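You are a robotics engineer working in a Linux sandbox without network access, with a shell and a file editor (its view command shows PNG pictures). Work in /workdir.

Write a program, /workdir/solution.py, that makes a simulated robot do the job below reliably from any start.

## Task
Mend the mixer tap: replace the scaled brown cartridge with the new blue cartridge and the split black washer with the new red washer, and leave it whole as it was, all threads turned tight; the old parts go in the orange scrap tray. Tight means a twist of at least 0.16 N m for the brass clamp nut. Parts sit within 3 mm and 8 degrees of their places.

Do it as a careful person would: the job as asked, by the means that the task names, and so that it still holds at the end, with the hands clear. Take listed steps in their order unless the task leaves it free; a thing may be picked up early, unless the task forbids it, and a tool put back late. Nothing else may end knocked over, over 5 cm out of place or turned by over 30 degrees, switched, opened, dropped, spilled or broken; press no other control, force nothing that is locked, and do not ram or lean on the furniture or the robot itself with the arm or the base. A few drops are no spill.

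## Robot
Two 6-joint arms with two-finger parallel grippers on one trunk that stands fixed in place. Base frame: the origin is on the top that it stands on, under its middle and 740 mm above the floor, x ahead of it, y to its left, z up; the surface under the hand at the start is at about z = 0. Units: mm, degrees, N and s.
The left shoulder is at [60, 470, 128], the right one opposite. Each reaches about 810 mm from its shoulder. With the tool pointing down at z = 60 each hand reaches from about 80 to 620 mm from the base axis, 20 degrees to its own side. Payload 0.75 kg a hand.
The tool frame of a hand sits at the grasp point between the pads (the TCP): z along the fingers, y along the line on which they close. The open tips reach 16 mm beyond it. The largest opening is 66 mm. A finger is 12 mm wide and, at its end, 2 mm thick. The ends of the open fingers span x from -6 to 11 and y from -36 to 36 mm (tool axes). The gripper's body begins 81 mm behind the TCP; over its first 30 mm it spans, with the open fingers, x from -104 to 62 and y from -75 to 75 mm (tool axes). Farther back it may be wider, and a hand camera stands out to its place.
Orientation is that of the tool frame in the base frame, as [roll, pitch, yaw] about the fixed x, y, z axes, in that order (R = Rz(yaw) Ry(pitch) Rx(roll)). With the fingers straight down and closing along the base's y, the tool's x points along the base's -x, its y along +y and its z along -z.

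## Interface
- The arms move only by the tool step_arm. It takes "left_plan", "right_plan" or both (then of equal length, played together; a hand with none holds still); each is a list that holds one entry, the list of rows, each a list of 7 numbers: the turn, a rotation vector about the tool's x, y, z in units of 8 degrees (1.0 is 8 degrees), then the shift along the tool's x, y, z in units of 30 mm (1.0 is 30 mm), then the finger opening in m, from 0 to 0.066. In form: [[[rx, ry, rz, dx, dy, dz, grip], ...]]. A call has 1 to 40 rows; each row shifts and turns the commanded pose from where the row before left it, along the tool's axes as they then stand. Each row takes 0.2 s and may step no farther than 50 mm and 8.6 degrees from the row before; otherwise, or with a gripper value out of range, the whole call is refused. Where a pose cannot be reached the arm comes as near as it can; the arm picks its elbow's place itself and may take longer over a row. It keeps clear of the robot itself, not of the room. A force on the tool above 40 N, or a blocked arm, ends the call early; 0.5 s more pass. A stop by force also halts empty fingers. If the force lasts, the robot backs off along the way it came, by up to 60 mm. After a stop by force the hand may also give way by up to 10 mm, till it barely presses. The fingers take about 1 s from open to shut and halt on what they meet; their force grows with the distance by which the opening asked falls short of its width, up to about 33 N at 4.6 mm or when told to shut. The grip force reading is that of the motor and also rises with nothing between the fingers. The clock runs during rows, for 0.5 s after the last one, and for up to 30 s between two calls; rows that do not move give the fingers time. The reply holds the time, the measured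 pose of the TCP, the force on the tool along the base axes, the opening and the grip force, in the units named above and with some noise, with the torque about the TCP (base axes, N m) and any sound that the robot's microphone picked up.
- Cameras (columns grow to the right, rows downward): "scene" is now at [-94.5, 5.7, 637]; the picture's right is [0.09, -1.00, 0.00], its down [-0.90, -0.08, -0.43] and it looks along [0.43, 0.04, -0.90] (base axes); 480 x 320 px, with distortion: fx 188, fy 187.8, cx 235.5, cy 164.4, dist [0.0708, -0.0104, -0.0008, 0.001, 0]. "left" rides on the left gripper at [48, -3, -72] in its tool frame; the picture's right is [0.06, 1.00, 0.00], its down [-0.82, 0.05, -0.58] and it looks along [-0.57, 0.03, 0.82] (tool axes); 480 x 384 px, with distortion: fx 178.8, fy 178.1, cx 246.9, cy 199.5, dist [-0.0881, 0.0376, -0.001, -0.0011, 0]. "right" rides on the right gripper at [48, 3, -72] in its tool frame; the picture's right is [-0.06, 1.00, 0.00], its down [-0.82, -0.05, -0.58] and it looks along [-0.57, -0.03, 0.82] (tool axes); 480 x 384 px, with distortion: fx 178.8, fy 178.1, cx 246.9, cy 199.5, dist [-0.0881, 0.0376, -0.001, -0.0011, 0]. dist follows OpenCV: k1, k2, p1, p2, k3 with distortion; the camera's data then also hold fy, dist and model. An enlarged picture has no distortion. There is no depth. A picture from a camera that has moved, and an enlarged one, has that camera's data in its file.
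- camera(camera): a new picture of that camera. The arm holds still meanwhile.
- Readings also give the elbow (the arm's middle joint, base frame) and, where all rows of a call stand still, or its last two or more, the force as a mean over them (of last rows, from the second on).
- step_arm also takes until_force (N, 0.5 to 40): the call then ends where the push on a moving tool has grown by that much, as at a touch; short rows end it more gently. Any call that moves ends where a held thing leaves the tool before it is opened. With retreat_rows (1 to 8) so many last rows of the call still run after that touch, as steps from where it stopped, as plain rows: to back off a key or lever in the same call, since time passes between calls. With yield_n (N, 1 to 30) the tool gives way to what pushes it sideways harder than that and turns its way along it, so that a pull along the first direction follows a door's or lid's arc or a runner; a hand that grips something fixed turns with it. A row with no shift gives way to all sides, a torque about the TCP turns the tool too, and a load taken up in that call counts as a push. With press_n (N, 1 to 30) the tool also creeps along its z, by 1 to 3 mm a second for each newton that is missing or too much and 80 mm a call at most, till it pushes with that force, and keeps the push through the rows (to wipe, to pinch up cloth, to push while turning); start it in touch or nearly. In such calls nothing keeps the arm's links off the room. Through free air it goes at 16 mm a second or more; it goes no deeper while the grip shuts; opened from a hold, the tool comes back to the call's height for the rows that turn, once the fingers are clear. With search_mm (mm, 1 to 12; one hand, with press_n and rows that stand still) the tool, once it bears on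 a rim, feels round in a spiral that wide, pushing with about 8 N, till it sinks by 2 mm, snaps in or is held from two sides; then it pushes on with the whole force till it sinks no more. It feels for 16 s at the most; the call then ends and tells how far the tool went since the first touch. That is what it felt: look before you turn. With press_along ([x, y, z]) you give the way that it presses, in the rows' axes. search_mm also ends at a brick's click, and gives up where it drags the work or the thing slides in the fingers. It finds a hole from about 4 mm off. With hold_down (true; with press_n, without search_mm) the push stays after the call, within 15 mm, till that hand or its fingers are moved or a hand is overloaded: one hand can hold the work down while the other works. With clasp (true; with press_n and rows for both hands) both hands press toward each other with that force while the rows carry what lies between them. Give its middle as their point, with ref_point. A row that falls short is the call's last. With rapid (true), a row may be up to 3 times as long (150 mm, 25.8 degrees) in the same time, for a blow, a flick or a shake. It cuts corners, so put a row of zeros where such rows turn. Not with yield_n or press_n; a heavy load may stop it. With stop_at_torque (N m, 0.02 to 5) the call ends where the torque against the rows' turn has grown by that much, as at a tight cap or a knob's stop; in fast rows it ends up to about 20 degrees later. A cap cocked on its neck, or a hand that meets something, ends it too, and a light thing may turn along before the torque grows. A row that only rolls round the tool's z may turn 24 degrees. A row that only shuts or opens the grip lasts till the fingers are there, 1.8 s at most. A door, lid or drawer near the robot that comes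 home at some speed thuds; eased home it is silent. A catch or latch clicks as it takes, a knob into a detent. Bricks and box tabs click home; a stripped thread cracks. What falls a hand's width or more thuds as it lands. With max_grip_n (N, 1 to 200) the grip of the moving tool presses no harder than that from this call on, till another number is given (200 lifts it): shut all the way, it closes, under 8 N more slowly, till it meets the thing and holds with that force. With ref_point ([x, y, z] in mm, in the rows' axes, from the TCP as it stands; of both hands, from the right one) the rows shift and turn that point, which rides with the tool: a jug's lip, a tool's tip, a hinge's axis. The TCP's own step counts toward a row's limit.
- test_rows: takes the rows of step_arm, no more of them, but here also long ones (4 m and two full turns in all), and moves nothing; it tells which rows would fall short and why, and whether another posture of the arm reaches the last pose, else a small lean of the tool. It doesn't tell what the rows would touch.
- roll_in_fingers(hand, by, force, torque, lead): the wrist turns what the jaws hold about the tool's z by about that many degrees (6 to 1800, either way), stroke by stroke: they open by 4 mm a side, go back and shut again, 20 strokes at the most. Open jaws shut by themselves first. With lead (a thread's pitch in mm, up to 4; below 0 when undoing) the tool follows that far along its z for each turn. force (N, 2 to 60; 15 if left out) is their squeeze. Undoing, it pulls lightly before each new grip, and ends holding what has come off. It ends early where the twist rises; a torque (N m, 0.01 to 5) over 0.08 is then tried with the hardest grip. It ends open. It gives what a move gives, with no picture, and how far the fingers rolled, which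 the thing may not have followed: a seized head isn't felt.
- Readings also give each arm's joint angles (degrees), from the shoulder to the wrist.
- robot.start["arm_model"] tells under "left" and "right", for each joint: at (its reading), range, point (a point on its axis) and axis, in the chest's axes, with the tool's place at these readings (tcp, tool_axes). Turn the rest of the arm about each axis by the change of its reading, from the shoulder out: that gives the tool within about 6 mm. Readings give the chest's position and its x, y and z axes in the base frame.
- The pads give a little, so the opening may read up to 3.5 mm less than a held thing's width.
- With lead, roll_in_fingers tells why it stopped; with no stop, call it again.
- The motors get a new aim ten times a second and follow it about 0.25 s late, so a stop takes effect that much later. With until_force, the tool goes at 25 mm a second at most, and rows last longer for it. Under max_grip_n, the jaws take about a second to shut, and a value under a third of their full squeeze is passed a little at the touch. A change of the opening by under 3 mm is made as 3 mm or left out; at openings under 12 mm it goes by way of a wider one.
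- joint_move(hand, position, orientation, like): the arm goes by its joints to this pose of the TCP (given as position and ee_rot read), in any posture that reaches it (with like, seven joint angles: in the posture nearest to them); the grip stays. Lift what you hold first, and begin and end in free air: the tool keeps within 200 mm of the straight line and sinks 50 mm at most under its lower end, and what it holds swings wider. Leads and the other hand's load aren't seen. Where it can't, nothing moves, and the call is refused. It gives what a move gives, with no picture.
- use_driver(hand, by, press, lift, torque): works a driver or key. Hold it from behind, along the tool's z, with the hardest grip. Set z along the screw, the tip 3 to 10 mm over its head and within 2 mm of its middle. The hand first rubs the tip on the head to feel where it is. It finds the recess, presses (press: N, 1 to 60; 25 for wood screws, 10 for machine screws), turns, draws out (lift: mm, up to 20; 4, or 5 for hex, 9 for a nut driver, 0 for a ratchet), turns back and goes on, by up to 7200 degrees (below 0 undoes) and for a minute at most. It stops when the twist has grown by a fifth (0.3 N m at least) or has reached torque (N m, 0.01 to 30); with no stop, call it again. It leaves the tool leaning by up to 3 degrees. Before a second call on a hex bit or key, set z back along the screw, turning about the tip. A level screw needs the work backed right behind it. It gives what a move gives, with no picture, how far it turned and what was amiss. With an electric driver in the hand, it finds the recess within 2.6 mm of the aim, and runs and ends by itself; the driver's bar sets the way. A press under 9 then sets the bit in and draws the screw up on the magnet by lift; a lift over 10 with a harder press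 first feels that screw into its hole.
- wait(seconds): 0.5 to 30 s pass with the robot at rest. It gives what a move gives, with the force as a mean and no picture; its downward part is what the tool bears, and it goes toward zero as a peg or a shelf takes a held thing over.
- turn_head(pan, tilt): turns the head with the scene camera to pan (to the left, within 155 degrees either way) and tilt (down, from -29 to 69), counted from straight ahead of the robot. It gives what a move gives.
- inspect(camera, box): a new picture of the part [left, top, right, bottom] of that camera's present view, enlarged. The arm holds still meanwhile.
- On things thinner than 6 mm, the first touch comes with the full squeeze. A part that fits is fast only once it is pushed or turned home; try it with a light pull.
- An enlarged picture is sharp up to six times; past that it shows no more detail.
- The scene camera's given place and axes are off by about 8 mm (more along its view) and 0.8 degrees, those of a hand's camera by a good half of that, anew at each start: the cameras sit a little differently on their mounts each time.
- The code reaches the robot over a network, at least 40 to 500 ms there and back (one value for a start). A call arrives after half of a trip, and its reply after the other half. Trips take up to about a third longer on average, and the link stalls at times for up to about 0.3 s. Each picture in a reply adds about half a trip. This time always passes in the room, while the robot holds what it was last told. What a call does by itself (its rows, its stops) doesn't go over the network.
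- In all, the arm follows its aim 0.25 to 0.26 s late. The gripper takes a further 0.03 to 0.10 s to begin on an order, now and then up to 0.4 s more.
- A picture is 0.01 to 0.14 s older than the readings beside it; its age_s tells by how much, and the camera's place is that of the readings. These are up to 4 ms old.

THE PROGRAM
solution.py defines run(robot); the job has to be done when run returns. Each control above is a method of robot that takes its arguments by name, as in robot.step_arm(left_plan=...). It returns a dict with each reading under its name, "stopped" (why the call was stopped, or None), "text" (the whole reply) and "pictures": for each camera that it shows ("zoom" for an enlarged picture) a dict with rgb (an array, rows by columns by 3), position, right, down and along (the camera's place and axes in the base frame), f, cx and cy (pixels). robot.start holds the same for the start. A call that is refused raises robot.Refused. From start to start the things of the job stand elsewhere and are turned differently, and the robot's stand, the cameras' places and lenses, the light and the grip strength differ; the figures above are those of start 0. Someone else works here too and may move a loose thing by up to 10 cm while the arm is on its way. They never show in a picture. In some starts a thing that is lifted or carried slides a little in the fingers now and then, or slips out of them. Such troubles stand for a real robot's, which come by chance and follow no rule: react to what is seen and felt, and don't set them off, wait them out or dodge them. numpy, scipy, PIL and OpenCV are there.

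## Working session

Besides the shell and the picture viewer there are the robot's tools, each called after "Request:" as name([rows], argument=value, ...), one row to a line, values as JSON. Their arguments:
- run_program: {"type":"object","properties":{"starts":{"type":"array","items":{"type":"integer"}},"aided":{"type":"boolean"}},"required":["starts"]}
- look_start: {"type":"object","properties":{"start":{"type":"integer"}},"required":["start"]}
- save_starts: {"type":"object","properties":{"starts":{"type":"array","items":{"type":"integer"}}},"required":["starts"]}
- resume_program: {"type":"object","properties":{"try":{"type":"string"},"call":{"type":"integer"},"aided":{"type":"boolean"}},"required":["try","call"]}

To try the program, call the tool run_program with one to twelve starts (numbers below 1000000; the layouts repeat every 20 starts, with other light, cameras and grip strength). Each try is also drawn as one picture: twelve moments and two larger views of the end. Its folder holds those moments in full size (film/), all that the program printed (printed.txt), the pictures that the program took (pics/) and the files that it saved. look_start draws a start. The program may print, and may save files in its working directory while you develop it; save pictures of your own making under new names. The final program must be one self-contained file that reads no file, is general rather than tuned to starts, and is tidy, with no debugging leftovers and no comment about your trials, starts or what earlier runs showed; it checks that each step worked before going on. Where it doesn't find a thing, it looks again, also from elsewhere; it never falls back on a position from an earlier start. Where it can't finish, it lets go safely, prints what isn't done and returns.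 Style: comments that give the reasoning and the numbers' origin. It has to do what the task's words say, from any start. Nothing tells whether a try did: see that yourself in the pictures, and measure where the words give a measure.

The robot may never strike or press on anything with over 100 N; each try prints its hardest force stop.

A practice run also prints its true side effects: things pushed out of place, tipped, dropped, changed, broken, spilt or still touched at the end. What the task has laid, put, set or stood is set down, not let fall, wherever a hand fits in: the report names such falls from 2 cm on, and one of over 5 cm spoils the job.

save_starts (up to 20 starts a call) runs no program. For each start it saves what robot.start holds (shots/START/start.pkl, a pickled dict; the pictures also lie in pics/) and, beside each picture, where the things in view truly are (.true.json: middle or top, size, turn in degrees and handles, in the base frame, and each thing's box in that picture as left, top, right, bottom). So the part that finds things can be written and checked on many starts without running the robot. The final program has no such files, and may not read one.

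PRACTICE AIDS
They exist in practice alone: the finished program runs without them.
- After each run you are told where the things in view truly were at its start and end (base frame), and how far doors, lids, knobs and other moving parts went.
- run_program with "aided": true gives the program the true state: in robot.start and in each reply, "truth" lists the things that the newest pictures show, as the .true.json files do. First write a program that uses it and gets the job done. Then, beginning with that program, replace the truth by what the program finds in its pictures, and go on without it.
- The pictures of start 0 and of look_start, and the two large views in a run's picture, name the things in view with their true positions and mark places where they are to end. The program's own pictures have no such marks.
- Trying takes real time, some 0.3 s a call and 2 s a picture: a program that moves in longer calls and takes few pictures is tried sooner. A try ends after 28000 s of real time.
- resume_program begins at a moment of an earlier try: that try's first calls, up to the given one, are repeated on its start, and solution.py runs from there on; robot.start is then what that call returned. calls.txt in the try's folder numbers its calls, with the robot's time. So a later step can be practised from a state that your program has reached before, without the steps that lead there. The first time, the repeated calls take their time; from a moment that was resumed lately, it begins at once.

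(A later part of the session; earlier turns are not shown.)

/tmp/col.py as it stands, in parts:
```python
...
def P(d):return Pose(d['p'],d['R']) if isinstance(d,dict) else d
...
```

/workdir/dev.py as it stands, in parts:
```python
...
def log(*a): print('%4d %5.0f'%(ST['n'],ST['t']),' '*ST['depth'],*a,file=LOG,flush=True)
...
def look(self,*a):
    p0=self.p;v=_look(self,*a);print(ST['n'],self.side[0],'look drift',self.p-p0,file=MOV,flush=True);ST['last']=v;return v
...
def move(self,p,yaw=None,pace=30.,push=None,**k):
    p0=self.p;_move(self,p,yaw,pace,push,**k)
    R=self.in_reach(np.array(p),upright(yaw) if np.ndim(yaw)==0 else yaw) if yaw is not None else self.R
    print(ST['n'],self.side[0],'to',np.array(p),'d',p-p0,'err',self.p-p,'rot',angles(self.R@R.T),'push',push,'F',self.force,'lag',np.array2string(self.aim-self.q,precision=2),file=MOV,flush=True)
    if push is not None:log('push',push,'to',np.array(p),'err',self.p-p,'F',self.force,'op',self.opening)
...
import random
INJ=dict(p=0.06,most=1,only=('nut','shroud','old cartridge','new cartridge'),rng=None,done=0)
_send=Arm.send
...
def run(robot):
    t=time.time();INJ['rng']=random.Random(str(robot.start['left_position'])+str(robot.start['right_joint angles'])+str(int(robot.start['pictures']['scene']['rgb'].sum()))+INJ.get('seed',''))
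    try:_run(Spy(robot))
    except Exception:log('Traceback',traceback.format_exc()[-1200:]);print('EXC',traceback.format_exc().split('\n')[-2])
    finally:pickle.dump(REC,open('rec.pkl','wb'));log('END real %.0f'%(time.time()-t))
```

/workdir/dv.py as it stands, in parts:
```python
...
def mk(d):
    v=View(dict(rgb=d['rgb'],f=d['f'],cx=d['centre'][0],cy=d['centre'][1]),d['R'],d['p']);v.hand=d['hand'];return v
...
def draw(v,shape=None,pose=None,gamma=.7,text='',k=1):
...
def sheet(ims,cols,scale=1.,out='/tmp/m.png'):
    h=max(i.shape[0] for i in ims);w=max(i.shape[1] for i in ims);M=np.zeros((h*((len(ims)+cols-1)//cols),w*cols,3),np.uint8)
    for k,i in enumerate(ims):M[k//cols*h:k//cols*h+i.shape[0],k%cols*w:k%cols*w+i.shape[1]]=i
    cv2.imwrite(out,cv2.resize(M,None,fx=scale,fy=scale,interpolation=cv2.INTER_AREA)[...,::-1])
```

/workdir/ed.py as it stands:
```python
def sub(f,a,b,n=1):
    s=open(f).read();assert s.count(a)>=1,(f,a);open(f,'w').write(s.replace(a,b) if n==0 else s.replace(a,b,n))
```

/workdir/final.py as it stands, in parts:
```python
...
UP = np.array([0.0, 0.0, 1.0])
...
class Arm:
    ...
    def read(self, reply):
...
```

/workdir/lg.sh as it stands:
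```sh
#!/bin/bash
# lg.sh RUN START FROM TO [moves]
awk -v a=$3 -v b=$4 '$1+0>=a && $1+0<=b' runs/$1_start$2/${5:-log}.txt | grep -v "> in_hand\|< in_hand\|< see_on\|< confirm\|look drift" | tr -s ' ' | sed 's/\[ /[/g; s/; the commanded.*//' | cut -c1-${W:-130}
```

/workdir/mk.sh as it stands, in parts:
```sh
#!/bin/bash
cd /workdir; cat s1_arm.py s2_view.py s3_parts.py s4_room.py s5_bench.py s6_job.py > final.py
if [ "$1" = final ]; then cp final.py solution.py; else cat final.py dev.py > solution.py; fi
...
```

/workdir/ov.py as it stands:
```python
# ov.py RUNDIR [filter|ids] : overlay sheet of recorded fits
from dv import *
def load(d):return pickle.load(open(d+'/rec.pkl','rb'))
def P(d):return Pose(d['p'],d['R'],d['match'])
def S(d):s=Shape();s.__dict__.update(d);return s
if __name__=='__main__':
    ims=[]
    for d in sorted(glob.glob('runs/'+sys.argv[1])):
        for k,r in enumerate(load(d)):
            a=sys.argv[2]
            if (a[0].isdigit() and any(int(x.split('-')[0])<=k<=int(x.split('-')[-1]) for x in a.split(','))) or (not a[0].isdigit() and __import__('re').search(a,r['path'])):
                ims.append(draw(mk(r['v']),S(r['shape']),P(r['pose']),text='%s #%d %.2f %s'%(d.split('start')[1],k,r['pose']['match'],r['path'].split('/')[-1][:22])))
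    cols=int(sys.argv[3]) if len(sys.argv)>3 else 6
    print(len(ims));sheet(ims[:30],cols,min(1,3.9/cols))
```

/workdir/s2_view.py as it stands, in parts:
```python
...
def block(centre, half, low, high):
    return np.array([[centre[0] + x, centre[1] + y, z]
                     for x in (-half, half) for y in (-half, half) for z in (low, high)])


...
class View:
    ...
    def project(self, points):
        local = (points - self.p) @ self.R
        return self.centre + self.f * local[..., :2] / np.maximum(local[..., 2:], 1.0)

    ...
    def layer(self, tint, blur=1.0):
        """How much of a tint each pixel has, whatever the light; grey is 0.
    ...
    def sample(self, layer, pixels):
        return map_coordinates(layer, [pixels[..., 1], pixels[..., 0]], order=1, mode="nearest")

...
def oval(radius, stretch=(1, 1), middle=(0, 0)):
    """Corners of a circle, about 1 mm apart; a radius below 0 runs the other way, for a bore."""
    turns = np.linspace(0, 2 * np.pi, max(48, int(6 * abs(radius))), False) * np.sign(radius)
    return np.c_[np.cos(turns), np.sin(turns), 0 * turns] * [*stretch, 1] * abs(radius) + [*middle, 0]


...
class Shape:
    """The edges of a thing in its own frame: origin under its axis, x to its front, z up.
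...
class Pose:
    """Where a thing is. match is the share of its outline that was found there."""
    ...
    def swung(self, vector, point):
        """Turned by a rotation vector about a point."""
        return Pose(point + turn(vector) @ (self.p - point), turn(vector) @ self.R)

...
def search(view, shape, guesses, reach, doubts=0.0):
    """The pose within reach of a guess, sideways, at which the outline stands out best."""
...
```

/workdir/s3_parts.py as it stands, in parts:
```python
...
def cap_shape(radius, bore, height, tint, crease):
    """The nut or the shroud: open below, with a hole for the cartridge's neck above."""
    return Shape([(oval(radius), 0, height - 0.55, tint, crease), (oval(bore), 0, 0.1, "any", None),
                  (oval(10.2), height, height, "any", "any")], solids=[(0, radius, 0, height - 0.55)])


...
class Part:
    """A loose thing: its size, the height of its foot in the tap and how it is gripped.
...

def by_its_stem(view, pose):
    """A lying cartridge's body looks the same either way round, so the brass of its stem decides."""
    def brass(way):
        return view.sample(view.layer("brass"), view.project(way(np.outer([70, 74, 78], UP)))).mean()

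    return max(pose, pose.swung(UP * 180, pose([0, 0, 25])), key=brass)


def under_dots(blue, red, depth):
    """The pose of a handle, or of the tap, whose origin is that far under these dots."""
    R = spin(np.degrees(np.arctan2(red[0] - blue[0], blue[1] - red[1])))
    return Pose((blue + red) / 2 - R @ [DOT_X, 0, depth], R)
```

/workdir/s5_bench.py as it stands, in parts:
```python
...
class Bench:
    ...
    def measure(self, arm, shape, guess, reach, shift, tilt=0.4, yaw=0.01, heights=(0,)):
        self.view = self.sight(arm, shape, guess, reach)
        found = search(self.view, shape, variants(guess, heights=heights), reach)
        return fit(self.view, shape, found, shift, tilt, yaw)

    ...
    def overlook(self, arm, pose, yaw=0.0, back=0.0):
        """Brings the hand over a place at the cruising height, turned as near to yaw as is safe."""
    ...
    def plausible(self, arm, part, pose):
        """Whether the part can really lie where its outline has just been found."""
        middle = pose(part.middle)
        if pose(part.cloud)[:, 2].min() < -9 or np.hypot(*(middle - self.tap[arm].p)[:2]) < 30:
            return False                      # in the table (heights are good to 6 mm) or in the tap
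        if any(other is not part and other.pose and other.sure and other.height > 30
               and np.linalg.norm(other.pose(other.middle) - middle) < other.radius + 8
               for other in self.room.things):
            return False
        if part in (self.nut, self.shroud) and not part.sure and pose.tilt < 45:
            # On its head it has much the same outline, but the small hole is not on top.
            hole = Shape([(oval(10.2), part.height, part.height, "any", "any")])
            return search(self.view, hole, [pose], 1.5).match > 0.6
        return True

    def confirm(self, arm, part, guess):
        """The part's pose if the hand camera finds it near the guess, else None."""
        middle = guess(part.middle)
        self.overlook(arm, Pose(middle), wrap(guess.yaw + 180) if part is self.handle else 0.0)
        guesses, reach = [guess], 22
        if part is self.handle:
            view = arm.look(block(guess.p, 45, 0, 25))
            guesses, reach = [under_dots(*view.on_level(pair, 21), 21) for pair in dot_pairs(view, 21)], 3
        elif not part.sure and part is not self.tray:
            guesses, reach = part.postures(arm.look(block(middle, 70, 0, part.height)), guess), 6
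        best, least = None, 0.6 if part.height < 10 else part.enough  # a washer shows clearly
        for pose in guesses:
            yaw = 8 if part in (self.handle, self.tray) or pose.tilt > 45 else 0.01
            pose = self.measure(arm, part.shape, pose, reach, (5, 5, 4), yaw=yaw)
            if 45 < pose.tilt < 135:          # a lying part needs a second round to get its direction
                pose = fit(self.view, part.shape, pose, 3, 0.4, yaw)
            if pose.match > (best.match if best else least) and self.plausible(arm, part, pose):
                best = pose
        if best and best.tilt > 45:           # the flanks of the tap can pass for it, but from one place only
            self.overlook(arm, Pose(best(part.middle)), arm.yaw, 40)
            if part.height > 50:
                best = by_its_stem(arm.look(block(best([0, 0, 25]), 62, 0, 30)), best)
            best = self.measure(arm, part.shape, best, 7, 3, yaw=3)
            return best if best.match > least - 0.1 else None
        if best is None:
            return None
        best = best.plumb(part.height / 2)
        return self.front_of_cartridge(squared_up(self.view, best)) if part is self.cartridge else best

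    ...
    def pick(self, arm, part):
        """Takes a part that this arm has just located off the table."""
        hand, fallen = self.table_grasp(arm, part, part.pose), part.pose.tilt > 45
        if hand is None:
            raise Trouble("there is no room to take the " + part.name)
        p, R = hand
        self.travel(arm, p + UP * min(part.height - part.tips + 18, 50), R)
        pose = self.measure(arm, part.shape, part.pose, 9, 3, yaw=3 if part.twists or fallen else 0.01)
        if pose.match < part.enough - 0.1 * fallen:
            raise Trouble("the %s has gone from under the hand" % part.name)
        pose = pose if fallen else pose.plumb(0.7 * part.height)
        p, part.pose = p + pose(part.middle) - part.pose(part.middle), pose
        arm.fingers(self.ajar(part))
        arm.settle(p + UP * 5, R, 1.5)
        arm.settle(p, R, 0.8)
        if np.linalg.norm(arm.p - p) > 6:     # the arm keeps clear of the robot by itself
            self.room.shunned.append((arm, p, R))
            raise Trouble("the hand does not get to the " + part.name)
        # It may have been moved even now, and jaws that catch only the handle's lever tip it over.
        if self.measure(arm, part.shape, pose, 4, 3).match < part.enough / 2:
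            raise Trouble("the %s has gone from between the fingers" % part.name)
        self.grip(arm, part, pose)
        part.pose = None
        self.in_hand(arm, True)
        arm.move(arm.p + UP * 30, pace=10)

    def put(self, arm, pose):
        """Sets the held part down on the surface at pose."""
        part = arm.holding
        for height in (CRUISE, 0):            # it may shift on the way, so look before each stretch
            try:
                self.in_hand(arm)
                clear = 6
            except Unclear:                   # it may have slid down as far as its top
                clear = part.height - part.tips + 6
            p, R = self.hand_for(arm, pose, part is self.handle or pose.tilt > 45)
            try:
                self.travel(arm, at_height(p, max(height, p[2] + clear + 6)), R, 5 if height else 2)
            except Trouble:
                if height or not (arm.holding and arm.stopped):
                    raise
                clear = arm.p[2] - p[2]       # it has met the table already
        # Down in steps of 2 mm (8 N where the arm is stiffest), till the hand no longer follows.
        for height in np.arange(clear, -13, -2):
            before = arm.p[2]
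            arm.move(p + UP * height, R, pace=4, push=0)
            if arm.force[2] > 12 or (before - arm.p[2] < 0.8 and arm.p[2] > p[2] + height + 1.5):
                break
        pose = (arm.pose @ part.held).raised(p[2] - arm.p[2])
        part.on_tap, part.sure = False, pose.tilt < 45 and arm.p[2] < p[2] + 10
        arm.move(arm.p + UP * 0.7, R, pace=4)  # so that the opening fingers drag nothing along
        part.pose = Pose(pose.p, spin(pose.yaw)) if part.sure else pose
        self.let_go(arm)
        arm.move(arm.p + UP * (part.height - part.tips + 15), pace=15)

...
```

```bash
cd /workdir && ./lg.sh 045 127 268 300 | grep -v "> \(park\|take_off\)"; echo ----; ./lg.sh 045 127 318 328 | head -20; echo ----; ./lg.sh 045 135 335 348; W=150 ./lg.sh 045 135 340 347 moves
```

```text
 269 397 !! INJECT new cartridge [181.8 -53.7 146.2] fit_cartridge:new cartridge/slide_on:new cartridge
 274 404 lined 14 [0.0 0.0 1.1]
 275 405 push 2 to [183.0 -50.1 131.9] err [0.7 0.1 -1.4] F [-1.0 -9.0 14.8] op 28.4
 276 407 push 5 to [183.0 -50.1 126.9] err [2.0 0.3 -4.4] F [-0.5 -6.5 15.0] op 28.4
 277 408 push 6 to [183.0 -50.1 120.9] err [1.9 -0.2 1.1] F [2.3 -1.0 13.3] op 28.4
 278 408 T new blue cartridge [178.0, -50.0, 107.0] y -86.0 t 2 [66.0, 149.0]
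 278 408 fit#43 s0.65 P[183.3 -49.1 87.0] y179 t3.4 m0.23 d [1.0 0.2 1.2] rot [-0.2 -3.4 0.0]
 279 408 fit#44 s0.00 P[186.4 -49.4 80.8] y180 t11.9 m0.34 d [3.9 -0.1 -4.8] rot [-1.5 -11.9 0.4]
 279 408 !! in_hand Unclear it is not clear how the new cartridge lies in the fingers
 279 408 !! slide_on Unclear it is not clear how the new cartridge lies in the fingers
 279 408 !! fit_cartridge Unclear it is not clear how the new cartridge lies in the fingers
 279 408 > free_hands
 279 408 > stand_by r (r)
 279 408 > put r P[60.0 -160.0 0.0] y179 t0.0 m0.00
 280 408 fit#45 s0.65 P[183.6 -49.1 86.2] y179 t3.2 m0.22 d [1.1 0.2 0.6] rot [0.2 -3.3 -0.0]
 281 408 fit#46 s0.00 P[186.4 -49.3 80.8] y180 t11.9 m0.33 d [3.8 0.1 -4.8] rot [-1.7 -12.0 0.4]
 281 408 !! in_hand Unclear it is not clear how the new cartridge lies in the fingers
 284 414 T new blue cartridge [55.0, -161.0, 194.0] y -71.0 t 3 [152.0, 236.0]
 284 414 fit#47 s0.65 P[59.1 -158.8 174.1] y-166 t1.5 m0.27 d [-1.0 -1.3 1.7] rot [0.1 -0.8 0.1]
 285 414 fit#48 s0.00 P[64.4 -158.3 168.2] y-166 t13.6 m0.22 d [4.1 0.2 -3.8] rot [0.2 -13.1 -0.0]
 285 414 !! in_hand Unclear it is not clear how the new cartridge lies in the fingers
 288 420 push 0 to [62.6 -160.1 104.2] err [-1.3 -0.7 0.1] F [0.7 1.8 4.8] op 28.3
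 289 421 push 0 to [62.6 -160.1 102.2] err [-1.2 -0.7 1.1] F [-0.6 2.1 5.2] op 28.3
 290 422 push 0 to [62.6 -160.1 100.2] err [-1.4 -0.4 1.1] F [-0.7 2.3 4.9] op 28.3
 291 423 push 0 to [62.6 -160.1 98.2] err [-1.3 -0.5 1.0] F [-0.5 1.5 4.5] op 28.3
 292 424 push 0 to [62.6 -160.1 96.2] err [-1.4 -0.5 0.7] F [-0.9 2.2 5.4] op 28.3
 293 425 push 0 to [62.6 -160.1 94.2] err [-1.5 -0.5 0.6] F [-0.3 1.5 5.3] op 28.3
 294 427 push 0 to [62.6 -160.1 92.2] err [-1.4 0.3 0.4] F [0.5 0.9 4.7] op 28.3
 295 428 push 0 to [62.6 -160.1 90.2] err [-1.3 -0.7 1.2] F [-1.1 2.4 3.4] op 28.3
 296 429 push 0 to [62.6 -160.1 88.2] err [-1.0 -0.7 0.1] F [0.4 -1.4 2.2] op 28.3
 297 430 push 0 to [62.6 -160.1 86.2] err [-1.0 -0.9 1.8] F [0.3 0.3 2.8] op 28.3
 300 435 > fit_cartridge new cartridge
 300 435 < take_off False
 300 435 > locate r new cartridge
----
 319 453 fit#80 s1.00 P[180.2 -49.4 0.4] y179 t0.0 m1.00 d [-0.5 -0.2 0.8] rot [-0.0 0.0 -0.0]
 319 453 > fetch r new cartridge
 319 453 > locate r new cartridge
 319 453 > confirm r new cartridge P[111.2 -159.5 12.7] y5 t89.9 m0.73
 322 456 fit#81 s0.98 P[110.7 -159.4 14.5] y5 t90.0 m0.86 d [-0.5 0.1 -0.5] rot [0.0 0.0 0.1]
 323 456 fit#82 s0.39 P[125.5 -156.7 -3.0] y5 t0.4 m0.31 d [2.2 2.8 -3.0] rot [0.1 -0.4 -0.0]
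 324 456 fit#83 s0.90 P[110.9 -159.2 13.1] y5 t89.9 m0.75 d [0.2 0.1 -1.4] rot [0.0 -0.1 -0.1]
 324 456 fit#84 s0.75 P[110.9 -159.2 13.0] y5 t89.8 m0.73 d [0.0 -0.0 -0.1] rot [0.0 -0.1 0.0]
 327 459 fit#85 s0.88 P[111.2 -159.5 12.7] y5 t89.8 m0.72 d [0.3 -0.3 -0.4] rot [0.0 0.0 -0.0]
 327 459 < locate r
 327 459 > pick r new cartridge
 327 459 !! pick Trouble there is no room to take the new cartridge
 327 459 !! fetch Trouble there is no room to take the new cartridge
 327 459 !! fit_cartridge Trouble there is no room to take the new cartridge
 327 459 > free_hands
----
 337 408 fit#82 s0.34 P[438.8 97.0 9.2] y179 t89.0 m0.32 d [3.2 -9.7 -2.2] rot [0.0 0.1 -0.1]
 347 417 STOP stopped in row 1 (left hand): the force on the tool passed its limit at 45 N (the readings are from after the stop)
 347 417 !! pick Trouble the left arm was stopped on its way
 347 417 !! fetch Trouble the left arm was stopped on its way
 347 417 !! scrap Trouble the left arm was stopped on its way
 347 417 > free_hands
340 l to [392.6 98.1 24.5] d [1.4 -1.7 -1.4] err [0.3 -1.7 0.3] rot [-0.0 0.0 -0.2] push None F [-3.4 8.7 2.7] lag [-0.20 0.78 -0.28 -0.17 -0.22 0.25]
341 l to [392.6 98.1 24.5] d [-0.3 1.7 -0.3] err [1.0 -0.1 -1.1] rot [-0.2 0.1 0.2] push None F [5.2 -10.1 -6.2] lag [-0.20 -0.62 0.28 -0.17 0.22 0.25
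342 l to [392.6 98.1 19.5] d [-1.0 0.1 -3.9] err [1.4 0.5 4.1] rot [-0.2 -0.6 0.1] push None F [0.9 1.7 7.1] lag [0.20 0.78 0.28 -0.17 0.01 0.25]
343 l to [392.6 98.1 19.5] d [-1.4 -0.5 -4.1] err [1.3 0.4 4.1] rot [-0.2 -0.5 0.1] push None F [-5.8 11.0 11.0] lag [0.20 0.78 -0.28 0.17 -0.22 -0.25
344 l to [392.6 98.1 19.5] d [-1.3 -0.4 -4.1] err [1.0 0.1 4.2] rot [-0.2 -0.2 0.4] push None F [-8.2 15.0 17.3] lag [0.20 0.78 -0.28 0.17 -0.22 -0.25
345 l to [392.6 98.1 19.5] d [-1.0 -0.1 -4.2] err [1.0 0.1 4.2] rot [-0.2 -0.3 0.5] push None F [-7.3 9.5 23.5] lag [0.18 0.78 0.28 -0.17 -0.22 0.25]
346 l to [392.6 98.1 19.5] d [-1.0 -0.1 -4.2] err [0.9 -0.3 4.2] rot [-0.2 -0.6 0.1] push None F [-9.5 6.8 26.1] lag [0.13 0.78 0.28 -0.17 -0.22 0.25]
```

```bash
cd /workdir && ./lg.sh 045 135 408 432; ./lg.sh 045 135 490 500 | tail -12; echo ---; ./lg.sh 045 128 440 461 | tail -8;  ./lg.sh 045 128 525 565 | grep -v "fit#.*m0.[0-3]"; echo ---; ./lg.sh 045 126 460 473 | tail -12
```

```text
 413 472 fit#105 s0.32 P[438.9 99.4 11.3] y178 t90.0 m0.29 d [1.8 3.6 1.5] rot [-0.0 -0.7 -0.0]
 414 473 shut l 28.4 at [391.3 97.0 23.8] yaw -1
 415 473 T scaled brown cartridge [391.0, 107.0, 14.0] y -91.0 t 90 [-8.0, 36.0]
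 415 473 fit#106 s0.34 P[440.2 92.0 8.3] y178 t88.8 m0.36 d [3.1 -3.7 -1.4] rot [0.0 0.4 0.2]
 415 473 !! in_hand Unclear it is not clear how the old cartridge lies in the fingers
 415 473 !! pick Unclear it is not clear how the old cartridge lies in the fingers
 415 473 !! fetch Unclear it is not clear how the old cartridge lies in the fingers
 415 473 !! scrap Unclear it is not clear how the old cartridge lies in the fingers
 415 473 > free_hands
 415 473 > stand_by l (l)
 415 473 > put l P[390.0 110.0 0.0] y179 t0.0 m0.00
 416 473 fit#107 s0.34 P[435.6 95.5 9.4] y178 t86.1 m0.20 d [-1.3 -0.7 0.1] rot [-0.5 3.1 -0.7]
 417 473 fit#108 s0.00 P[432.5 97.7 17.8] y178 t95.1 m0.47 d [-4.4 0.9 8.5] rot [0.2 -6.0 0.3]
 421 481 T scaled brown cartridge [394.0, 111.0, 203.0] y -110.0 t 4 [161.0, 246.0]
 421 481 fit#109 s0.47 P[386.8 108.1 158.3] y-151 t3.0 m0.39 d [-2.1 -1.1 -0.4] rot [-1.1 2.0 -0.3]
 422 481 T scaled brown cartridge [394.0, 111.0, 204.0] y -110.0 t 4 [161.0, 246.0]
 422 481 fit#110 s0.00 P[385.6 106.8 160.0] y-151 t10.8 m0.29 d [-3.0 -1.9 0.9] rot [-4.9 8.7 -0.1]
 422 481 !! in_hand Unclear it is not clear how the old cartridge lies in the fingers
 425 485 push 0 to [398.3 114.2 92.8] err [-0.1 -0.3 -0.2] F [-0.1 -0.4 3.2] op 28.4
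 426 486 push 0 to [398.3 114.2 90.8] err [-0.2 -0.4 0.6] F [0.5 -0.2 3.0] op 28.4
 427 487 push 0 to [398.3 114.2 88.8] err [0.3 -0.5 0.5] F [0.6 -1.3 3.9] op 28.4
 428 488 push 0 to [398.3 114.2 86.8] err [-0.2 0.8 -1.2] F [-1.9 1.7 1.4] op 28.4
 429 489 push 0 to [398.3 114.2 84.8] err [0.2 -0.9 -0.9] F [1.1 -0.8 1.1] op 28.4
 430 490 push 0 to [398.3 114.2 82.8] err [0.1 -0.8 0.9] F [3.8 -2.7 1.7] op 28.4
 431 491 push 0 to [398.3 114.2 80.8] err [-0.0 -0.2 2.5] F [-1.8 1.2 3.1] op 28.4
 496 556 fit#156 s0.63 P[430.9 104.3 11.3] y179 t89.2 m0.54 d [1.1 0.3 -0.3] rot [0.0 0.3 -0.0]
 496 556 < locate l
 496 556 > pick l old cartridge
 500 561 fit#157 s0.32 P[431.2 94.4 10.6] y176 t89.2 m0.23 d [0.3 -9.8 -0.7] rot [-0.0 -0.1 -2.4]
 500 561 !! pick Trouble the old cartridge has gone from under the hand
 500 561 !! fetch Trouble the old cartridge has gone from under the hand
 500 561 !! scrap Trouble the old cartridge has gone from under the hand
 500 561 > fit_cartridge new cartridge
 500 561 > park new cartridge
 500 561 > take_off r new cartridge
 500 561 < take_off False
 500 561 > see_on_tap r 0 98
---
 460 551 !! pick Trouble the hand does not get to the nut
 460 551 !! fetch Trouble the hand does not get to the nut
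 460 551 !! fit_nut Trouble the hand does not get to the nut
 460 551 > free_hands
 536 620 fit#142 s0.49 P[167.6 -322.9 19.7] y-69 t89.8 m0.46 d [-0.0 -2.7 -0.2] rot [-0.1 -0.0 -0.0]
 537 622 shut r 44.1 at [174.8 -339.1 36.1] yaw -69
 538 622 T brass clamp nut [176.0, -336.0, 23.0] y 21.0 t 90 [-3.0, 50.0]
 538 622 fit#143 s0.43 P[169.3 -325.1 18.0] y-69 t90.1 m0.47 d [1.7 -4.8 -1.9] rot [0.2 -0.0 -0.1]
 539 624 > stand_by r (r r)
 539 624 > put r P[243.1 -270.2 22.0] y-30 t90.0 m0.00
 540 624 T brass clamp nut [177.0, -336.0, 55.0] y 21.0 t 90 [28.0, 82.0]
 540 624 fit#144 s0.47 P[169.5 -324.5 49.3] y-68 t90.6 m0.47 d [0.5 0.4 -0.2] rot [0.4 -0.0 -0.1]
 544 629 T brass clamp nut [256.0, -275.0, 189.0] y 60.0 t 90 [162.0, 216.0]
 544 629 fit#146 s0.47 P[242.1 -269.1 184.7] y-32 t91.4 m0.40 d [-0.6 0.4 0.9] rot [0.5 0.9 0.1]
 545 629 !! in_hand Unclear it is not clear how the nut lies in the fingers
 548 633 push 0 to [256.2 -277.2 76.2] err [-0.4 0.3 -1.0] F [0.1 0.6 4.0] op 44.1
 549 634 push 0 to [256.2 -277.2 74.2] err [-0.1 0.2 -0.1] F [-0.2 1.1 4.8] op 44.1
 550 635 push 0 to [256.2 -277.2 72.2] err [0.6 -0.5 -0.4] F [0.5 -0.1 4.9] op 44.1
 551 636 push 0 to [256.2 -277.2 70.2] err [0.5 -0.2 -0.2] F [0.8 0.6 5.2] op 44.1
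 552 637 push 0 to [256.2 -277.2 68.2] err [0.4 0.1 -0.2] F [1.4 0.0 4.3] op 44.1
 553 638 push 0 to [256.2 -277.2 66.2] err [0.2 0.3 -0.2] F [1.1 0.6 4.6] op 44.1
 554 639 push 0 to [256.2 -277.2 64.2] err [0.5 0.4 -0.7] F [0.3 1.5 4.8] op 44.1
 555 640 push 0 to [256.2 -277.2 62.2] err [0.3 0.2 0.3] F [1.9 0.9 4.5] op 44.1
 556 641 push 0 to [256.2 -277.2 60.2] err [0.7 0.6 0.1] F [0.3 0.8 4.3] op 44.1
 557 642 push 0 to [256.2 -277.2 58.2] err [0.2 -0.3 -0.0] F [1.8 0.1 5.0] op 44.1
 558 643 push 0 to [256.2 -277.2 56.2] err [-0.1 -0.0 -0.9] F [0.5 0.3 4.4] op 44.1
 559 644 push 0 to [256.2 -277.2 54.2] err [-0.2 -0.2 0.1] F [-2.3 -1.6 3.1] op 44.1
 560 646 push 0 to [256.2 -277.2 52.2] err [0.3 0.2 -1.1] F [1.0 1.6 5.1] op 44.1
 561 647 push 0 to [256.2 -277.2 50.2] err [-0.2 -0.2 -1.0] F [-1.8 -2.2 1.3] op 44.1
 562 648 push 0 to [256.2 -277.2 48.2] err [0.4 0.1 0.1] F [1.3 0.9 5.0] op 44.1
 563 649 push 0 to [256.2 -277.2 46.2] err [0.5 0.2 -0.0] F [0.5 1.5 4.5] op 44.1
 564 650 push 0 to [256.2 -277.2 44.2] err [0.3 0.1 -0.2] F [0.5 0.1 4.0] op 44.1
 565 651 push 0 to [256.2 -277.2 42.2] err [0.7 -0.0 0.4] F [0.1 1.4 4.8] op 44.1
---
 461 574 fit#111 s0.62 P[152.6 -126.4 19.3] y90 t90.3 m0.41 d [0.4 -0.4 -5.6] rot [-0.2 0.0 -0.1]
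 461 574 fit#112 s0.41 P[152.6 -126.5 18.9] y90 t90.5 m0.41 d [0.0 -0.1 -0.4] rot [-0.2 0.0 0.0]
 463 576 fit#113 s0.62 P[151.6 -126.9 19.3] y90 t90.6 m0.44 d [-1.0 -0.4 0.4] rot [-0.1 -0.0 0.0]
 463 576 < locate r
 463 576 > pick r shroud
 467 582 fit#114 s0.61 P[158.9 -124.3 17.7] y90 t90.7 m0.44 d [7.3 2.6 -1.6] rot [-0.1 -0.0 -0.4]
 471 585 fit#115 s0.53 P[161.5 -121.4 16.5] y90 t90.8 m0.40 d [2.6 2.9 -1.2] rot [-0.1 0.0 0.0]
 472 587 shut r 0.0 at [159.8 -110.1 25.3] yaw -90
 473 589 !! pick Trouble the fingers did not close on the shroud
 473 589 !! fetch Trouble the fingers did not close on the shroud
 473 589 !! fit_shroud Trouble the fingers did not close on the shroud
 473 589 > free_hands
```

```bash
cd /workdir && python3 - <<'E'
import subprocess,cv2,numpy as np
ims=[]
for r,ids in(('135','156,157,106'),('135','109,110,108'),('127','47,48,85'),('128','143,144,146')):
    subprocess.run(['python3','ov.py','045_start'+r,ids,'3'],capture_output=True);ims.append(cv2.imread('/tmp/m.png'))
w=min(i.shape[1] for i in ims);cv2.imwrite('/tmp/m.png',cv2.resize(np.concatenate([i[:,:w] for i in ims]),None,fx=.75,fy=.75,interpolation=cv2.INTER_AREA))
E
```

```text
(no output)
```

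View /tmp/m.png

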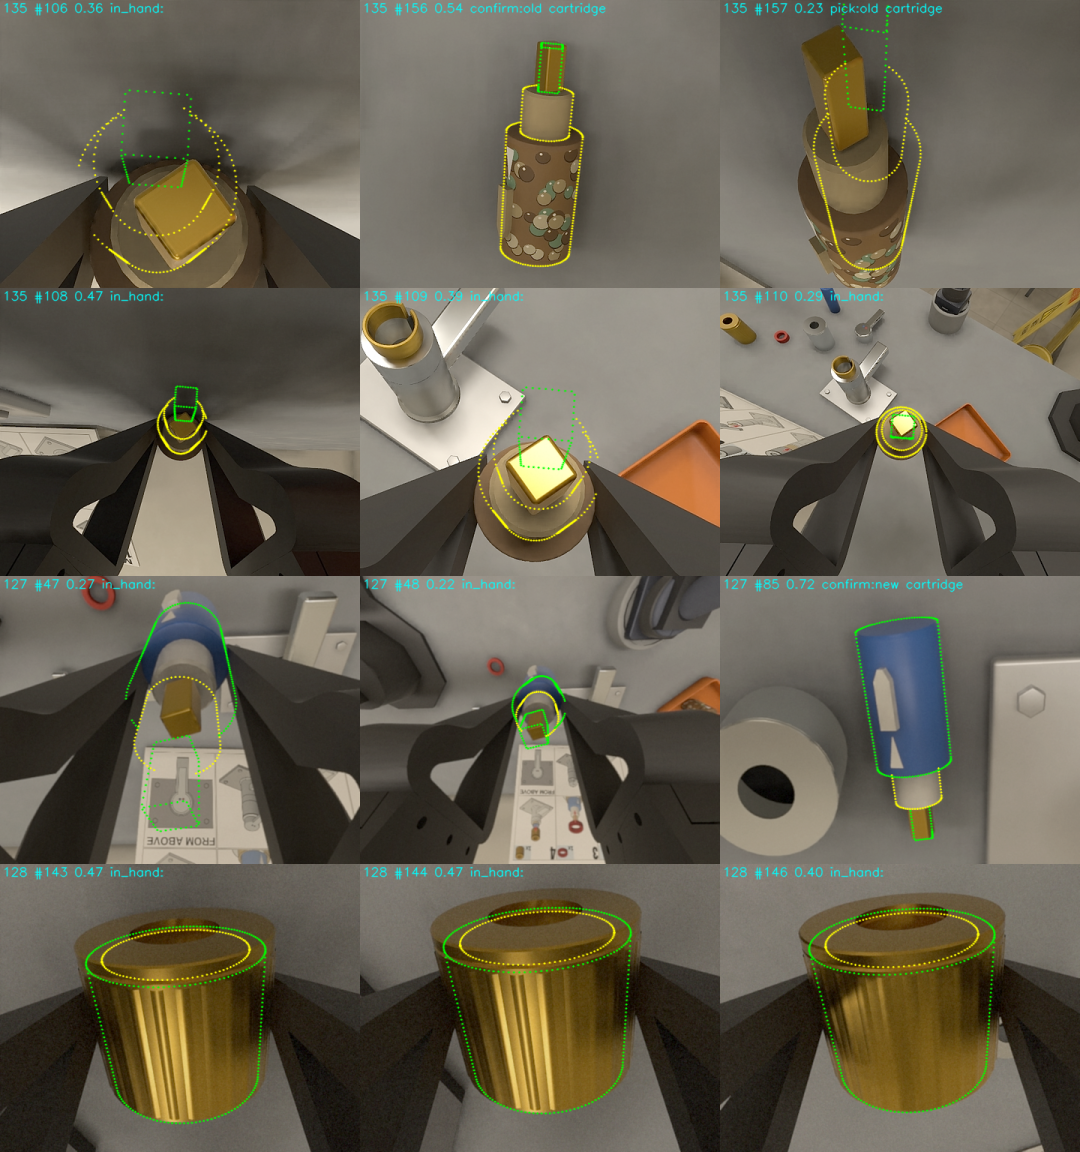

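```bash
cd /workdir && cat > /tmp/real.py <<'E'
import glob,re,collections
N={'handle':'mixer handle','shroud':'chrome shroud','nut':'brass clamp nut','old washer':'split black washer','new washer':'new red washer','old cartridge':'scaled brown cartridge','new cartridge':'new blue cartridge'}
for d in sorted(glob.glob('runs/03[0-9]_start*')+glob.glob('runs/0[4-9]*_start*')):
    try:L=open(d+'/log.txt').read().split('\n')
    except:continue
    inj=-9;last=-9
    for i,l in enumerate(L):
        if not l.strip() or not l.split()[0].isdigit():continue
        k=int(l.split()[0])
        if 'INJECT' in l:inj=k
        m=re.search(r'!! (\w+) Trouble the ([a-z ]+) slipped out',l)
        if m and k-inj>3 and k!=last:
            last=k;t=next((x for x in L[i:] if ' T '+N[m.group(2)] in x),'')
            mv=[x for x in open(d+'/moves.txt') if ' to ' in x and int(x.split()[0])<k][-1]
            print(d[5:].replace('_start','/'),k,m.group(1),m.group(2),'after',re.search(r'to (\[.*?\])',mv).group(1),'->',' '.join(t[t.find('['):].split()[:7]),open(d+'/printed.txt').read()[:22])
E
python3 /tmp/real.py; ./lg.sh 045 128 566 600 | grep -v "fit#.*m0.[0-3]" | head -20; ./lg.sh 045 132 366 440 | grep -v "fit#.*m0.[0-4]" | head -40
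```

```text
037/13 556 slide_on handle after [  74.8 -198.7   49.1] -> [68.0, -194.0, 11.0] y -33.0 t 0 The tap is mended, and
037/9 162 put old washer after [331.1 -50.3 205.0] -> [200.0, -46.0, 4.0] y -90.0 t 0 The tap is mended, and
040/33 169 put old washer after [162.9  80.1 205.0] -> [163.0, 81.0, 4.0] y -89.0 t 0 Stopped, because the f
041/41 235 pull old cartridge after [329.0 -94.2 160.8] -> [328.0, -100.0, 117.0] y -88.0 t 1 The tap is mended, and
041/57 560 put handle after [ 271.6 -161.8   49.3] -> [247.0, -161.0, 11.0] y -92.0 t 0 The tap is mended, and
042/62 222 pull old cartridge after [284.5 -51.5 118.2] -> [277.0, -51.0, 116.0] y -89.0 t 4 The tap is mended, and
042/69 209 put old washer after [283.9 141.4 205.0] -> [277.0, 128.0, 8.0] y 150.0 t 0 The tap is mended, and
042/69 504 pick nut after [ 412.6 -332.0   26.7] -> [409.0, -333.0, 19.0] y 180.0 t 0 The tap is mended, and
042/76 189 put old washer after [174.7 165.7 196.7] -> [177.0, 173.0, 8.0] y -135.0 t 0 The tap is mended, and
045/132 217 pull old cartridge after [233.3   1.8 159.8] -> [228.0, -1.0, 120.0] y -91.0 t 3 The tap is mended, and
045/132 367 slide_on new washer after [241.2  -5.5 168.4] -> [230.0, 0.0, 129.0] y -4.0 t 16 The tap is mended, and
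045/133 137 pull nut after [285.8 -48.2 132.1] -> [280.0, -50.0, 187.0] y 175.0 t 2 The tap is mended, and
045/134 240 pull old cartridge after [229.9 -95.7 118.0] -> [227.0, -102.0, 119.0] y -89.0 t 4 The tap is mended, and
045/138 51 put handle after [332.8  -0.8 205.0] -> [389.0, -38.0, 11.0] y -78.0 t 0 The tap is mended, and
 566 652 push 0 to [256.2 -277.2 40.2] err [0.6 0.3 -0.8] F [1.3 1.0 5.1] op 44.1
 567 653 push 0 to [256.2 -277.2 38.2] err [0.5 -0.1 -0.2] F [0.9 0.9 4.7] op 44.1
 568 654 push 0 to [256.2 -277.2 36.2] err [0.8 0.5 -0.2] F [0.9 0.6 4.3] op 44.1
 569 655 push 0 to [256.2 -277.2 34.2] err [0.5 0.1 0.9] F [1.3 -0.5 11.7] op 44.1
 570 656 push 0 to [256.2 -277.2 32.2] err [0.5 0.2 2.8] F [-1.3 -0.7 16.4] op 44.1
 573 660 > locate r nut
 574 661 > confirm r nut P[243.6 -270.0 22.0] y-30 t90.0 m0.47
 577 664 T brass clamp nut [258.0, -272.0, 23.0] y 60.0 t 90 [-6.0, 51.0]
 577 664 fit#148 s0.64 P[241.3 -263.6 21.5] y-30 t90.3 m0.48 d [-0.5 -1.2 -0.5] rot [0.1 0.3 0.1]
 580 664 fit#151 s0.54 P[239.6 -263.1 20.9] y-30 t89.6 m0.47 d [-1.7 0.5 -0.6] rot [-0.4 -0.6 0.0]
 580 664 fit#152 s0.47 P[239.8 -263.2 20.6] y-30 t88.9 m0.51 d [0.2 -0.1 -0.3] rot [-0.3 -0.6 -0.0]
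 582 666 fit#153 s0.44 P[241.5 -265.0 24.2] y-30 t89.0 m0.50 d [1.8 -1.8 3.6] rot [0.1 0.1 -0.3]
 582 666 < locate r
 582 666 > pick r nut
 586 675 fit#154 s0.49 P[245.1 -260.5 26.5] y-30 t88.9 m0.80 d [3.6 4.5 2.3] rot [-0.0 -0.1 -0.0]
 592 680 fit#155 s0.63 P[245.1 -260.4 25.8] y-30 t88.9 m0.66 d [0.0 0.1 -0.7] rot [-0.0 -0.1 0.0]
 593 682 shut r 43.4 at [267.4 -273.4 36.0] yaw 150
 594 682 T brass clamp nut [258.0, -272.0, 22.0] y 60.0 t 90 [-7.0, 51.0]
 594 682 fit#156 s0.80 P[245.5 -260.3 25.5] y-30 t88.7 m0.75 d [0.4 0.1 -1.0] rot [-0.1 -0.2 -0.0]
 595 684 > stand_by r (r r)
 366 455 STOP stopped in row 5 (right hand): the held thing left the tool
 367 457 !! slide_on Trouble the new washer slipped out of the fingers
 367 457 !! fit_washer Trouble the new washer slipped out of the fingers
 367 457 > free_hands
 369 461 > fit_washer new washer
 369 461 > park new washer
 369 461 > take_off r new washer
 369 461 > seek_on_tap r new washer
 372 463 T new red washer [230.0, 0.0, 129.0] y -4.0 t 16 [120.0, 139.0]
 378 469 fit#96 s0.46 P[238.4 -5.5 123.2] y-180 t6.0 m0.51 d [-2.5 -0.3 1.2] rot [-4.1 4.1 0.5]
 378 469 < take_off False
 378 469 > locate r new washer
 386 482 T brass clamp nut [368.0, -338.0, 19.0] y 127.0 t 0 [0.0, 39.0]
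 393 482 > confirm r new washer P[313.5 -7.5 0.0] y180 t0.0 m-325.07
 398 488 > confirm l new washer P[157.6 295.5 0.0] y180 t0.0 m-893.32
 403 494 > confirm l new washer P[179.7 247.9 2.1] y0 t0.0 m0.00
 407 496 > confirm l new washer P[136.4 239.9 2.1] y0 t0.0 m0.00
 409 499 fit#142 s0.76 P[102.1 236.1 15.7] y11 t89.7 m0.51 d [0.1 0.7 -0.3] rot [0.0 -0.3 0.9]
 411 499 > confirm l new washer P[168.1 310.8 2.1] y0 t0.0 m0.00
 415 501 > confirm l new washer P[124.8 302.8 2.1] y0 t0.0 m0.00
 417 504 fit#179 s0.62 P[101.4 283.1 15.9] y-170 t90.4 m0.51 d [-0.4 -2.0 -0.1] rot [0.1 -0.4 -9.6]
 419 504 fit#186 s0.42 P[101.0 285.7 15.5] y-170 t91.8 m0.61 d [-0.1 -0.1 0.0] rot [0.1 -0.7 0.1]
 421 507 !! locate Trouble the new washer is not in sight
 421 507 !! park Trouble the new washer is not in sight
 421 507 !! fit_washer Trouble the new washer is not in sight
 421 507 > free_hands
 423 509 > fit_washer new washer
 423 509 > park new washer
 423 509 > take_off r new washer
 423 509 > seek_on_tap r new washer
 433 521 fit#192 s0.47 P[236.1 -5.8 126.7] y-176 t14.3 m0.83 d [1.9 -1.0 -3.1] rot [-2.6 -0.9 -1.1]
 433 521 < seek_on_tap P[236.1 -5.8 126.7] y-176 t14.3 m0.83
 440 530 shut r 31.6 at [241.2 -5.1 142.6] yaw 0
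```

```bash
cd /workdir && grep -h -B1 "< confirm" runs/04*_start*/log.txt | grep -c . ; for d in runs/04[2-5]_start*; do awk '/> confirm . shroud/{f=1} f&&/< confirm/{print $NF,$(NF-1);f=0} /> pick/{f=0}' $d/log.txt; done | sort | head -12 | tr '\n' ';'
python3 - <<'E'
from ed import sub
f='s3_parts.py'
s=open(f).read();a=s.index('def by_its_stem');b=s.index('def under_dots(')
s=s[:a]+'''def hole_shows(view, part, pose):
    """Whether the small hole in the top of the nut or the shroud is seen where this pose has it."""
    hole = Shape([(oval(10.2), part.height, part.height, "any", "any")])
    return search(view, hole, [pose], 2.5).match > 0.6


def right_way_round(view, part, pose):
    """A lying part looks much the same either way round: a cartridge's stem decides, or a cap's hole."""
    def brass(way):
        return view.sample(view.layer("brass"), view.project(way(np.outer([70, 74, 78], UP)))).mean()

    ways = [pose, pose.swung(UP * 180, pose(UP * min(part.height / 2, 25)))]
    if part.height > 50:
        return max(ways, key=brass)
    facing, averted = sorted(ways, key=lambda way: way.R[:, 2] @ (way.p - view.p))
    return facing if hole_shows(view, part, facing) else averted


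'''+s[b:]
open(f,'w').write(s)
f='s5_bench.py'
sub(f,'''            # On its head it has much the same outline, but the small hole is not on top.
            hole = Shape([(oval(10.2), part.height, part.height, "any", "any")])
            return search(self.view, hole, [pose], 1.5).match > 0.6
''','''            return hole_shows(self.view, part, pose)              # on its head it has the same outline
''')
sub(f,'''        best, least = None, 0.6 if part.height < 10 else part.enough  # a washer shows clearly
''','''        # A washer shows clearly, and two straight edges may pass for the shroud.
        best, least = None, 0.6 if part.height < 10 else 0.5 if part is self.shroud else part.enough
''')
sub(f,'''        if best and best.tilt > 45:           # the flanks of the tap can pass for it, but from one place only
            self.overlook(arm, Pose(best(part.middle)), arm.yaw, 40)
            if part.height > 50:
                best = by_its_stem(arm.look(block(best([0, 0, 25]), 62, 0, 30)), best)
            best = self.measure(arm, part.shape, best, 7, 3, yaw=3)
''','''        if best and best.tilt > 45:           # other things can pass for it, but from one place only
            self.overlook(arm, Pose(best(part.middle)), (best.towards_top + 90) % 180 - 90, 50)
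            best = self.measure(arm, part.shape, best, 9, 3, yaw=3)
            if 30 < part.height and best.tilt < 135:
                view = arm.look(block(best(UP * 22), 0.75 * part.height, 0, 2 * part.radius))
                best = self.measure(arm, part.shape, right_way_round(view, part, best), 5, 3, yaw=3)
''')
sub(f,'''        pose = self.measure(arm, part.shape, part.pose, 9, 3, yaw=3 if part.twists or fallen else 0.01)
''','''        # A leaning hand reads places up to 12 mm differently from an upright one.
        pose = self.measure(arm, part.shape, part.pose, 15 if fallen else 9, 3, yaw=3 if part.twists or fallen else 0.01)
''')
sub(f,'''        for height in np.arange(clear, -13, -2):
            before = arm.p[2]
            arm.move(p + UP * height, R, pace=4, push=0)
            if arm.force[2] > 12 or (before - arm.p[2] < 0.8 and arm.p[2] > p[2] + height + 1.5):
''','''        # Friction can swallow one step, so well above the table it takes two to count as a touch.
        for height in np.arange(clear, -13, -2):
            before = arm.p[2]
            arm.move(p + UP * height, R, pace=4, push=0)
            behind = arm.p[2] - p[2] - height
            if arm.force[2] > 12 or (before - arm.p[2] < 0.8 and behind > (1.5 if height < 7 else 3.3)):
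''')
E
cat > /tmp/rw.py <<'E'
import sys;sys.path.insert(0,'/tmp')
from col import *
import re
parts={'shroud':Part("shroud", cap_shape(25.5, 23.5, 44.5, "any", None), 25.5, 44.5, 86, 12,None),'nut':Part("nut", cap_shape(22.05, 18.3, 39, "brass", "brass"), 22, 39, 88.5, 9,None)}
ims=[]
for f in sorted(glob.glob('runs/04[0-5]_start*/rec.pkl')):
    R=pickle.load(open(f,'rb'));n=0
    for k,r in enumerate(R):
        m=re.search(r'(?:confirm|pick):(nut|shroud)$',r['path'])
        if not m or r['pose']['match']<.4 or abs(P(r['pose']).tilt-90)>10:continue
        t=[v for nm,v in r['truth'].items() if m.group(1) in nm];part=parts[m.group(1)];p=P(r['pose']);v=mk(r['v'])
        if not t or np.linalg.norm(p(part.middle)-t[0]['centre'])>16 or abs(t[0]['tilt']-90)>15:continue
        d=v.p-p(part.middle);c=abs(d@p.R[:,2])/np.linalg.norm(d)
        if c<.25 or n>4:continue
        n+=1;q=right_way_round(v,part,p);ims.append(draw(v,part.shape,q,text='%s %d c%.2f %s'%(f[5:-8],k,c,'same' if q is p else 'flip')))
print(len(ims));sheet(ims[:20],5,.5)
E
python3 /tmp/rw.py
```

```text
2561
m0.32 t89.7;m0.39 t90.0;m0.42 t90.5;m0.43 t179.5;m0.43 t90.6;m0.43 t90.6;m0.43 t90.6;m0.43 t90.7;m0.44 t90.6;m0.44 t90.7;m0.45 t179.6;m0.45 t179.7;6
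```

View /tmp/m.png

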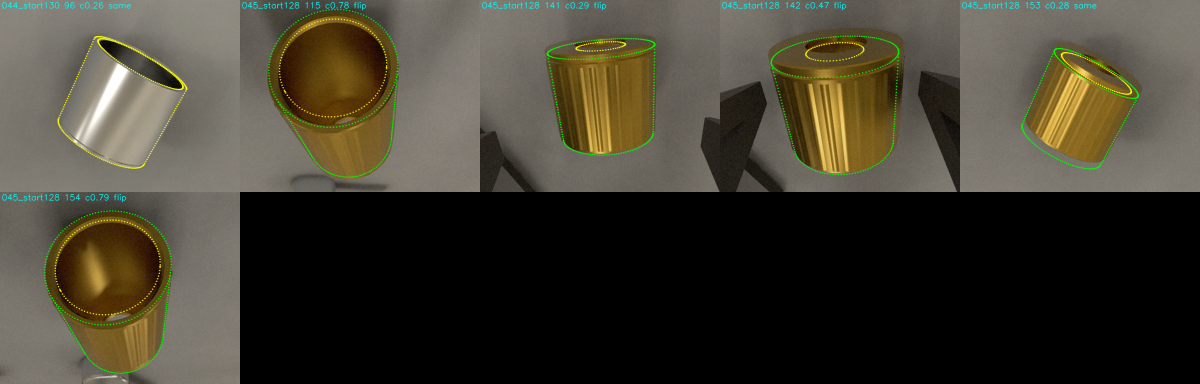

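```bash
cd /workdir && cat >> /tmp/rw.py <<'E'
for f in sorted(glob.glob('runs/04[0-5]_start*/rec.pkl')):
    for k,r in enumerate(pickle.load(open(f,'rb'))):
        m=re.search(r'(?:confirm|pick):(nut|shroud)$',r['path'])
        if not m or r['pose']['match']<.36:continue
        t=[v for nm,v in r['truth'].items() if m.group(1) in nm];part=parts[m.group(1)];p=P(r['pose']);v=mk(r['v'])
        if not t or np.linalg.norm(p(part.middle)-t[0]['centre'])>16 or abs(t[0]['tilt']-p.tilt)>15:continue
        if p.tilt>135 or (p.tilt<45 and p.match+r['pose']['match']<.6):print(f[5:-8],k,r['path'][-14:],'t%.0f m%.2f'%(p.tilt,r['pose']['match']))
        d=v.p-p(part.middle);c=abs(d@p.R[:,2])/np.linalg.norm(d)
        if abs(p.tilt-90)<10 and c>.2:
            w=sorted([p,p.swung(UP*180,p(part.middle))],key=lambda way:way.R[:,2]@(way.p-v.p))[0];H=Shape([(oval(10.2),part.height,part.height,'any','any')])
            print('   hole',f[5:-8],k,'c%.2f'%c,'%.2f %.2f'%(search(v,H,[w],2.5).match,search(v,H,[w],7).match))
E
python3 /tmp/rw.py
```

```text
6
041_start44 24 ut/confirm:nut t180 m0.88
041_start44 25 ut/confirm:nut t180 m0.80
041_start44 87 ut/confirm:nut t180 m0.74
041_start44 88 ut/confirm:nut t180 m0.38
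044_start130 26 confirm:shroud t179 m0.52
044_start130 27 confirm:shroud t179 m0.43
044_start130 81 confirm:shroud t180 m0.54
044_start130 82 confirm:shroud t180 m0.45
044_start130 86 confirm:shroud t180 m0.48
044_start130 87 confirm:shroud t180 m0.45
044_start130 88 ud/pick:shroud t179 m0.52
   hole 044_start130 93 c0.22 0.58 0.63
   hole 044_start130 94 c0.22 0.58 0.63
   hole 044_start130 96 c0.26 0.55 0.59
   hole 045_start128 115 c0.78 0.36 0.44
   hole 045_start128 141 c0.29 0.82 0.81
   hole 045_start128 142 c0.47 0.73 0.78
   hole 045_start128 153 c0.28 0.56 0.88
   hole 045_start128 154 c0.79 0.43 0.50
   hole 045_start128 155 c0.97 0.34 0.44
045_start139 75 confirm:shroud t0 m0.53
```

```bash
cd /workdir && python3 - <<'E'
from ed import sub
f='s3_parts.py'
sub(f,"def hole_shows(view, part, pose):","def hole_shows(view, part, pose, reach):")
sub(f,"[pose], 2.5).match > 0.6","[pose], reach).match > 0.7")
sub(f,"hole_shows(view, part, facing)","hole_shows(view, part, facing, 7)")
f='s5_bench.py'
sub(f,'''            return hole_shows(self.view, part, pose)              # on its head it has the same outline
''','''            return hole_shows(self.view, part, pose, 1.5)         # on its head it has the same outline
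        if part is self.shroud and 45 < pose.tilt < 135:
            return pose.match > 0.5           # any two straight edges give nearly that much
''')
sub(f,'''        # A washer shows clearly, and two straight edges may pass for the shroud.
        best, least = None, 0.6 if part.height < 10 else 0.5 if part is self.shroud else part.enough
''','''        best, least = None, 0.6 if part.height < 10 else part.enough  # a washer shows clearly
''')
sub('dev.py',"INJ=dict(p=0.06","INJ=dict(p=0.0")
E
./mk.sh; mkdir -p old/v046 && cp s?_*.py dev.py old/v046/; awk 'length>110' final.py | wc -l; awk 'length>120' final.py | wc -l
```

```text
28
11
```

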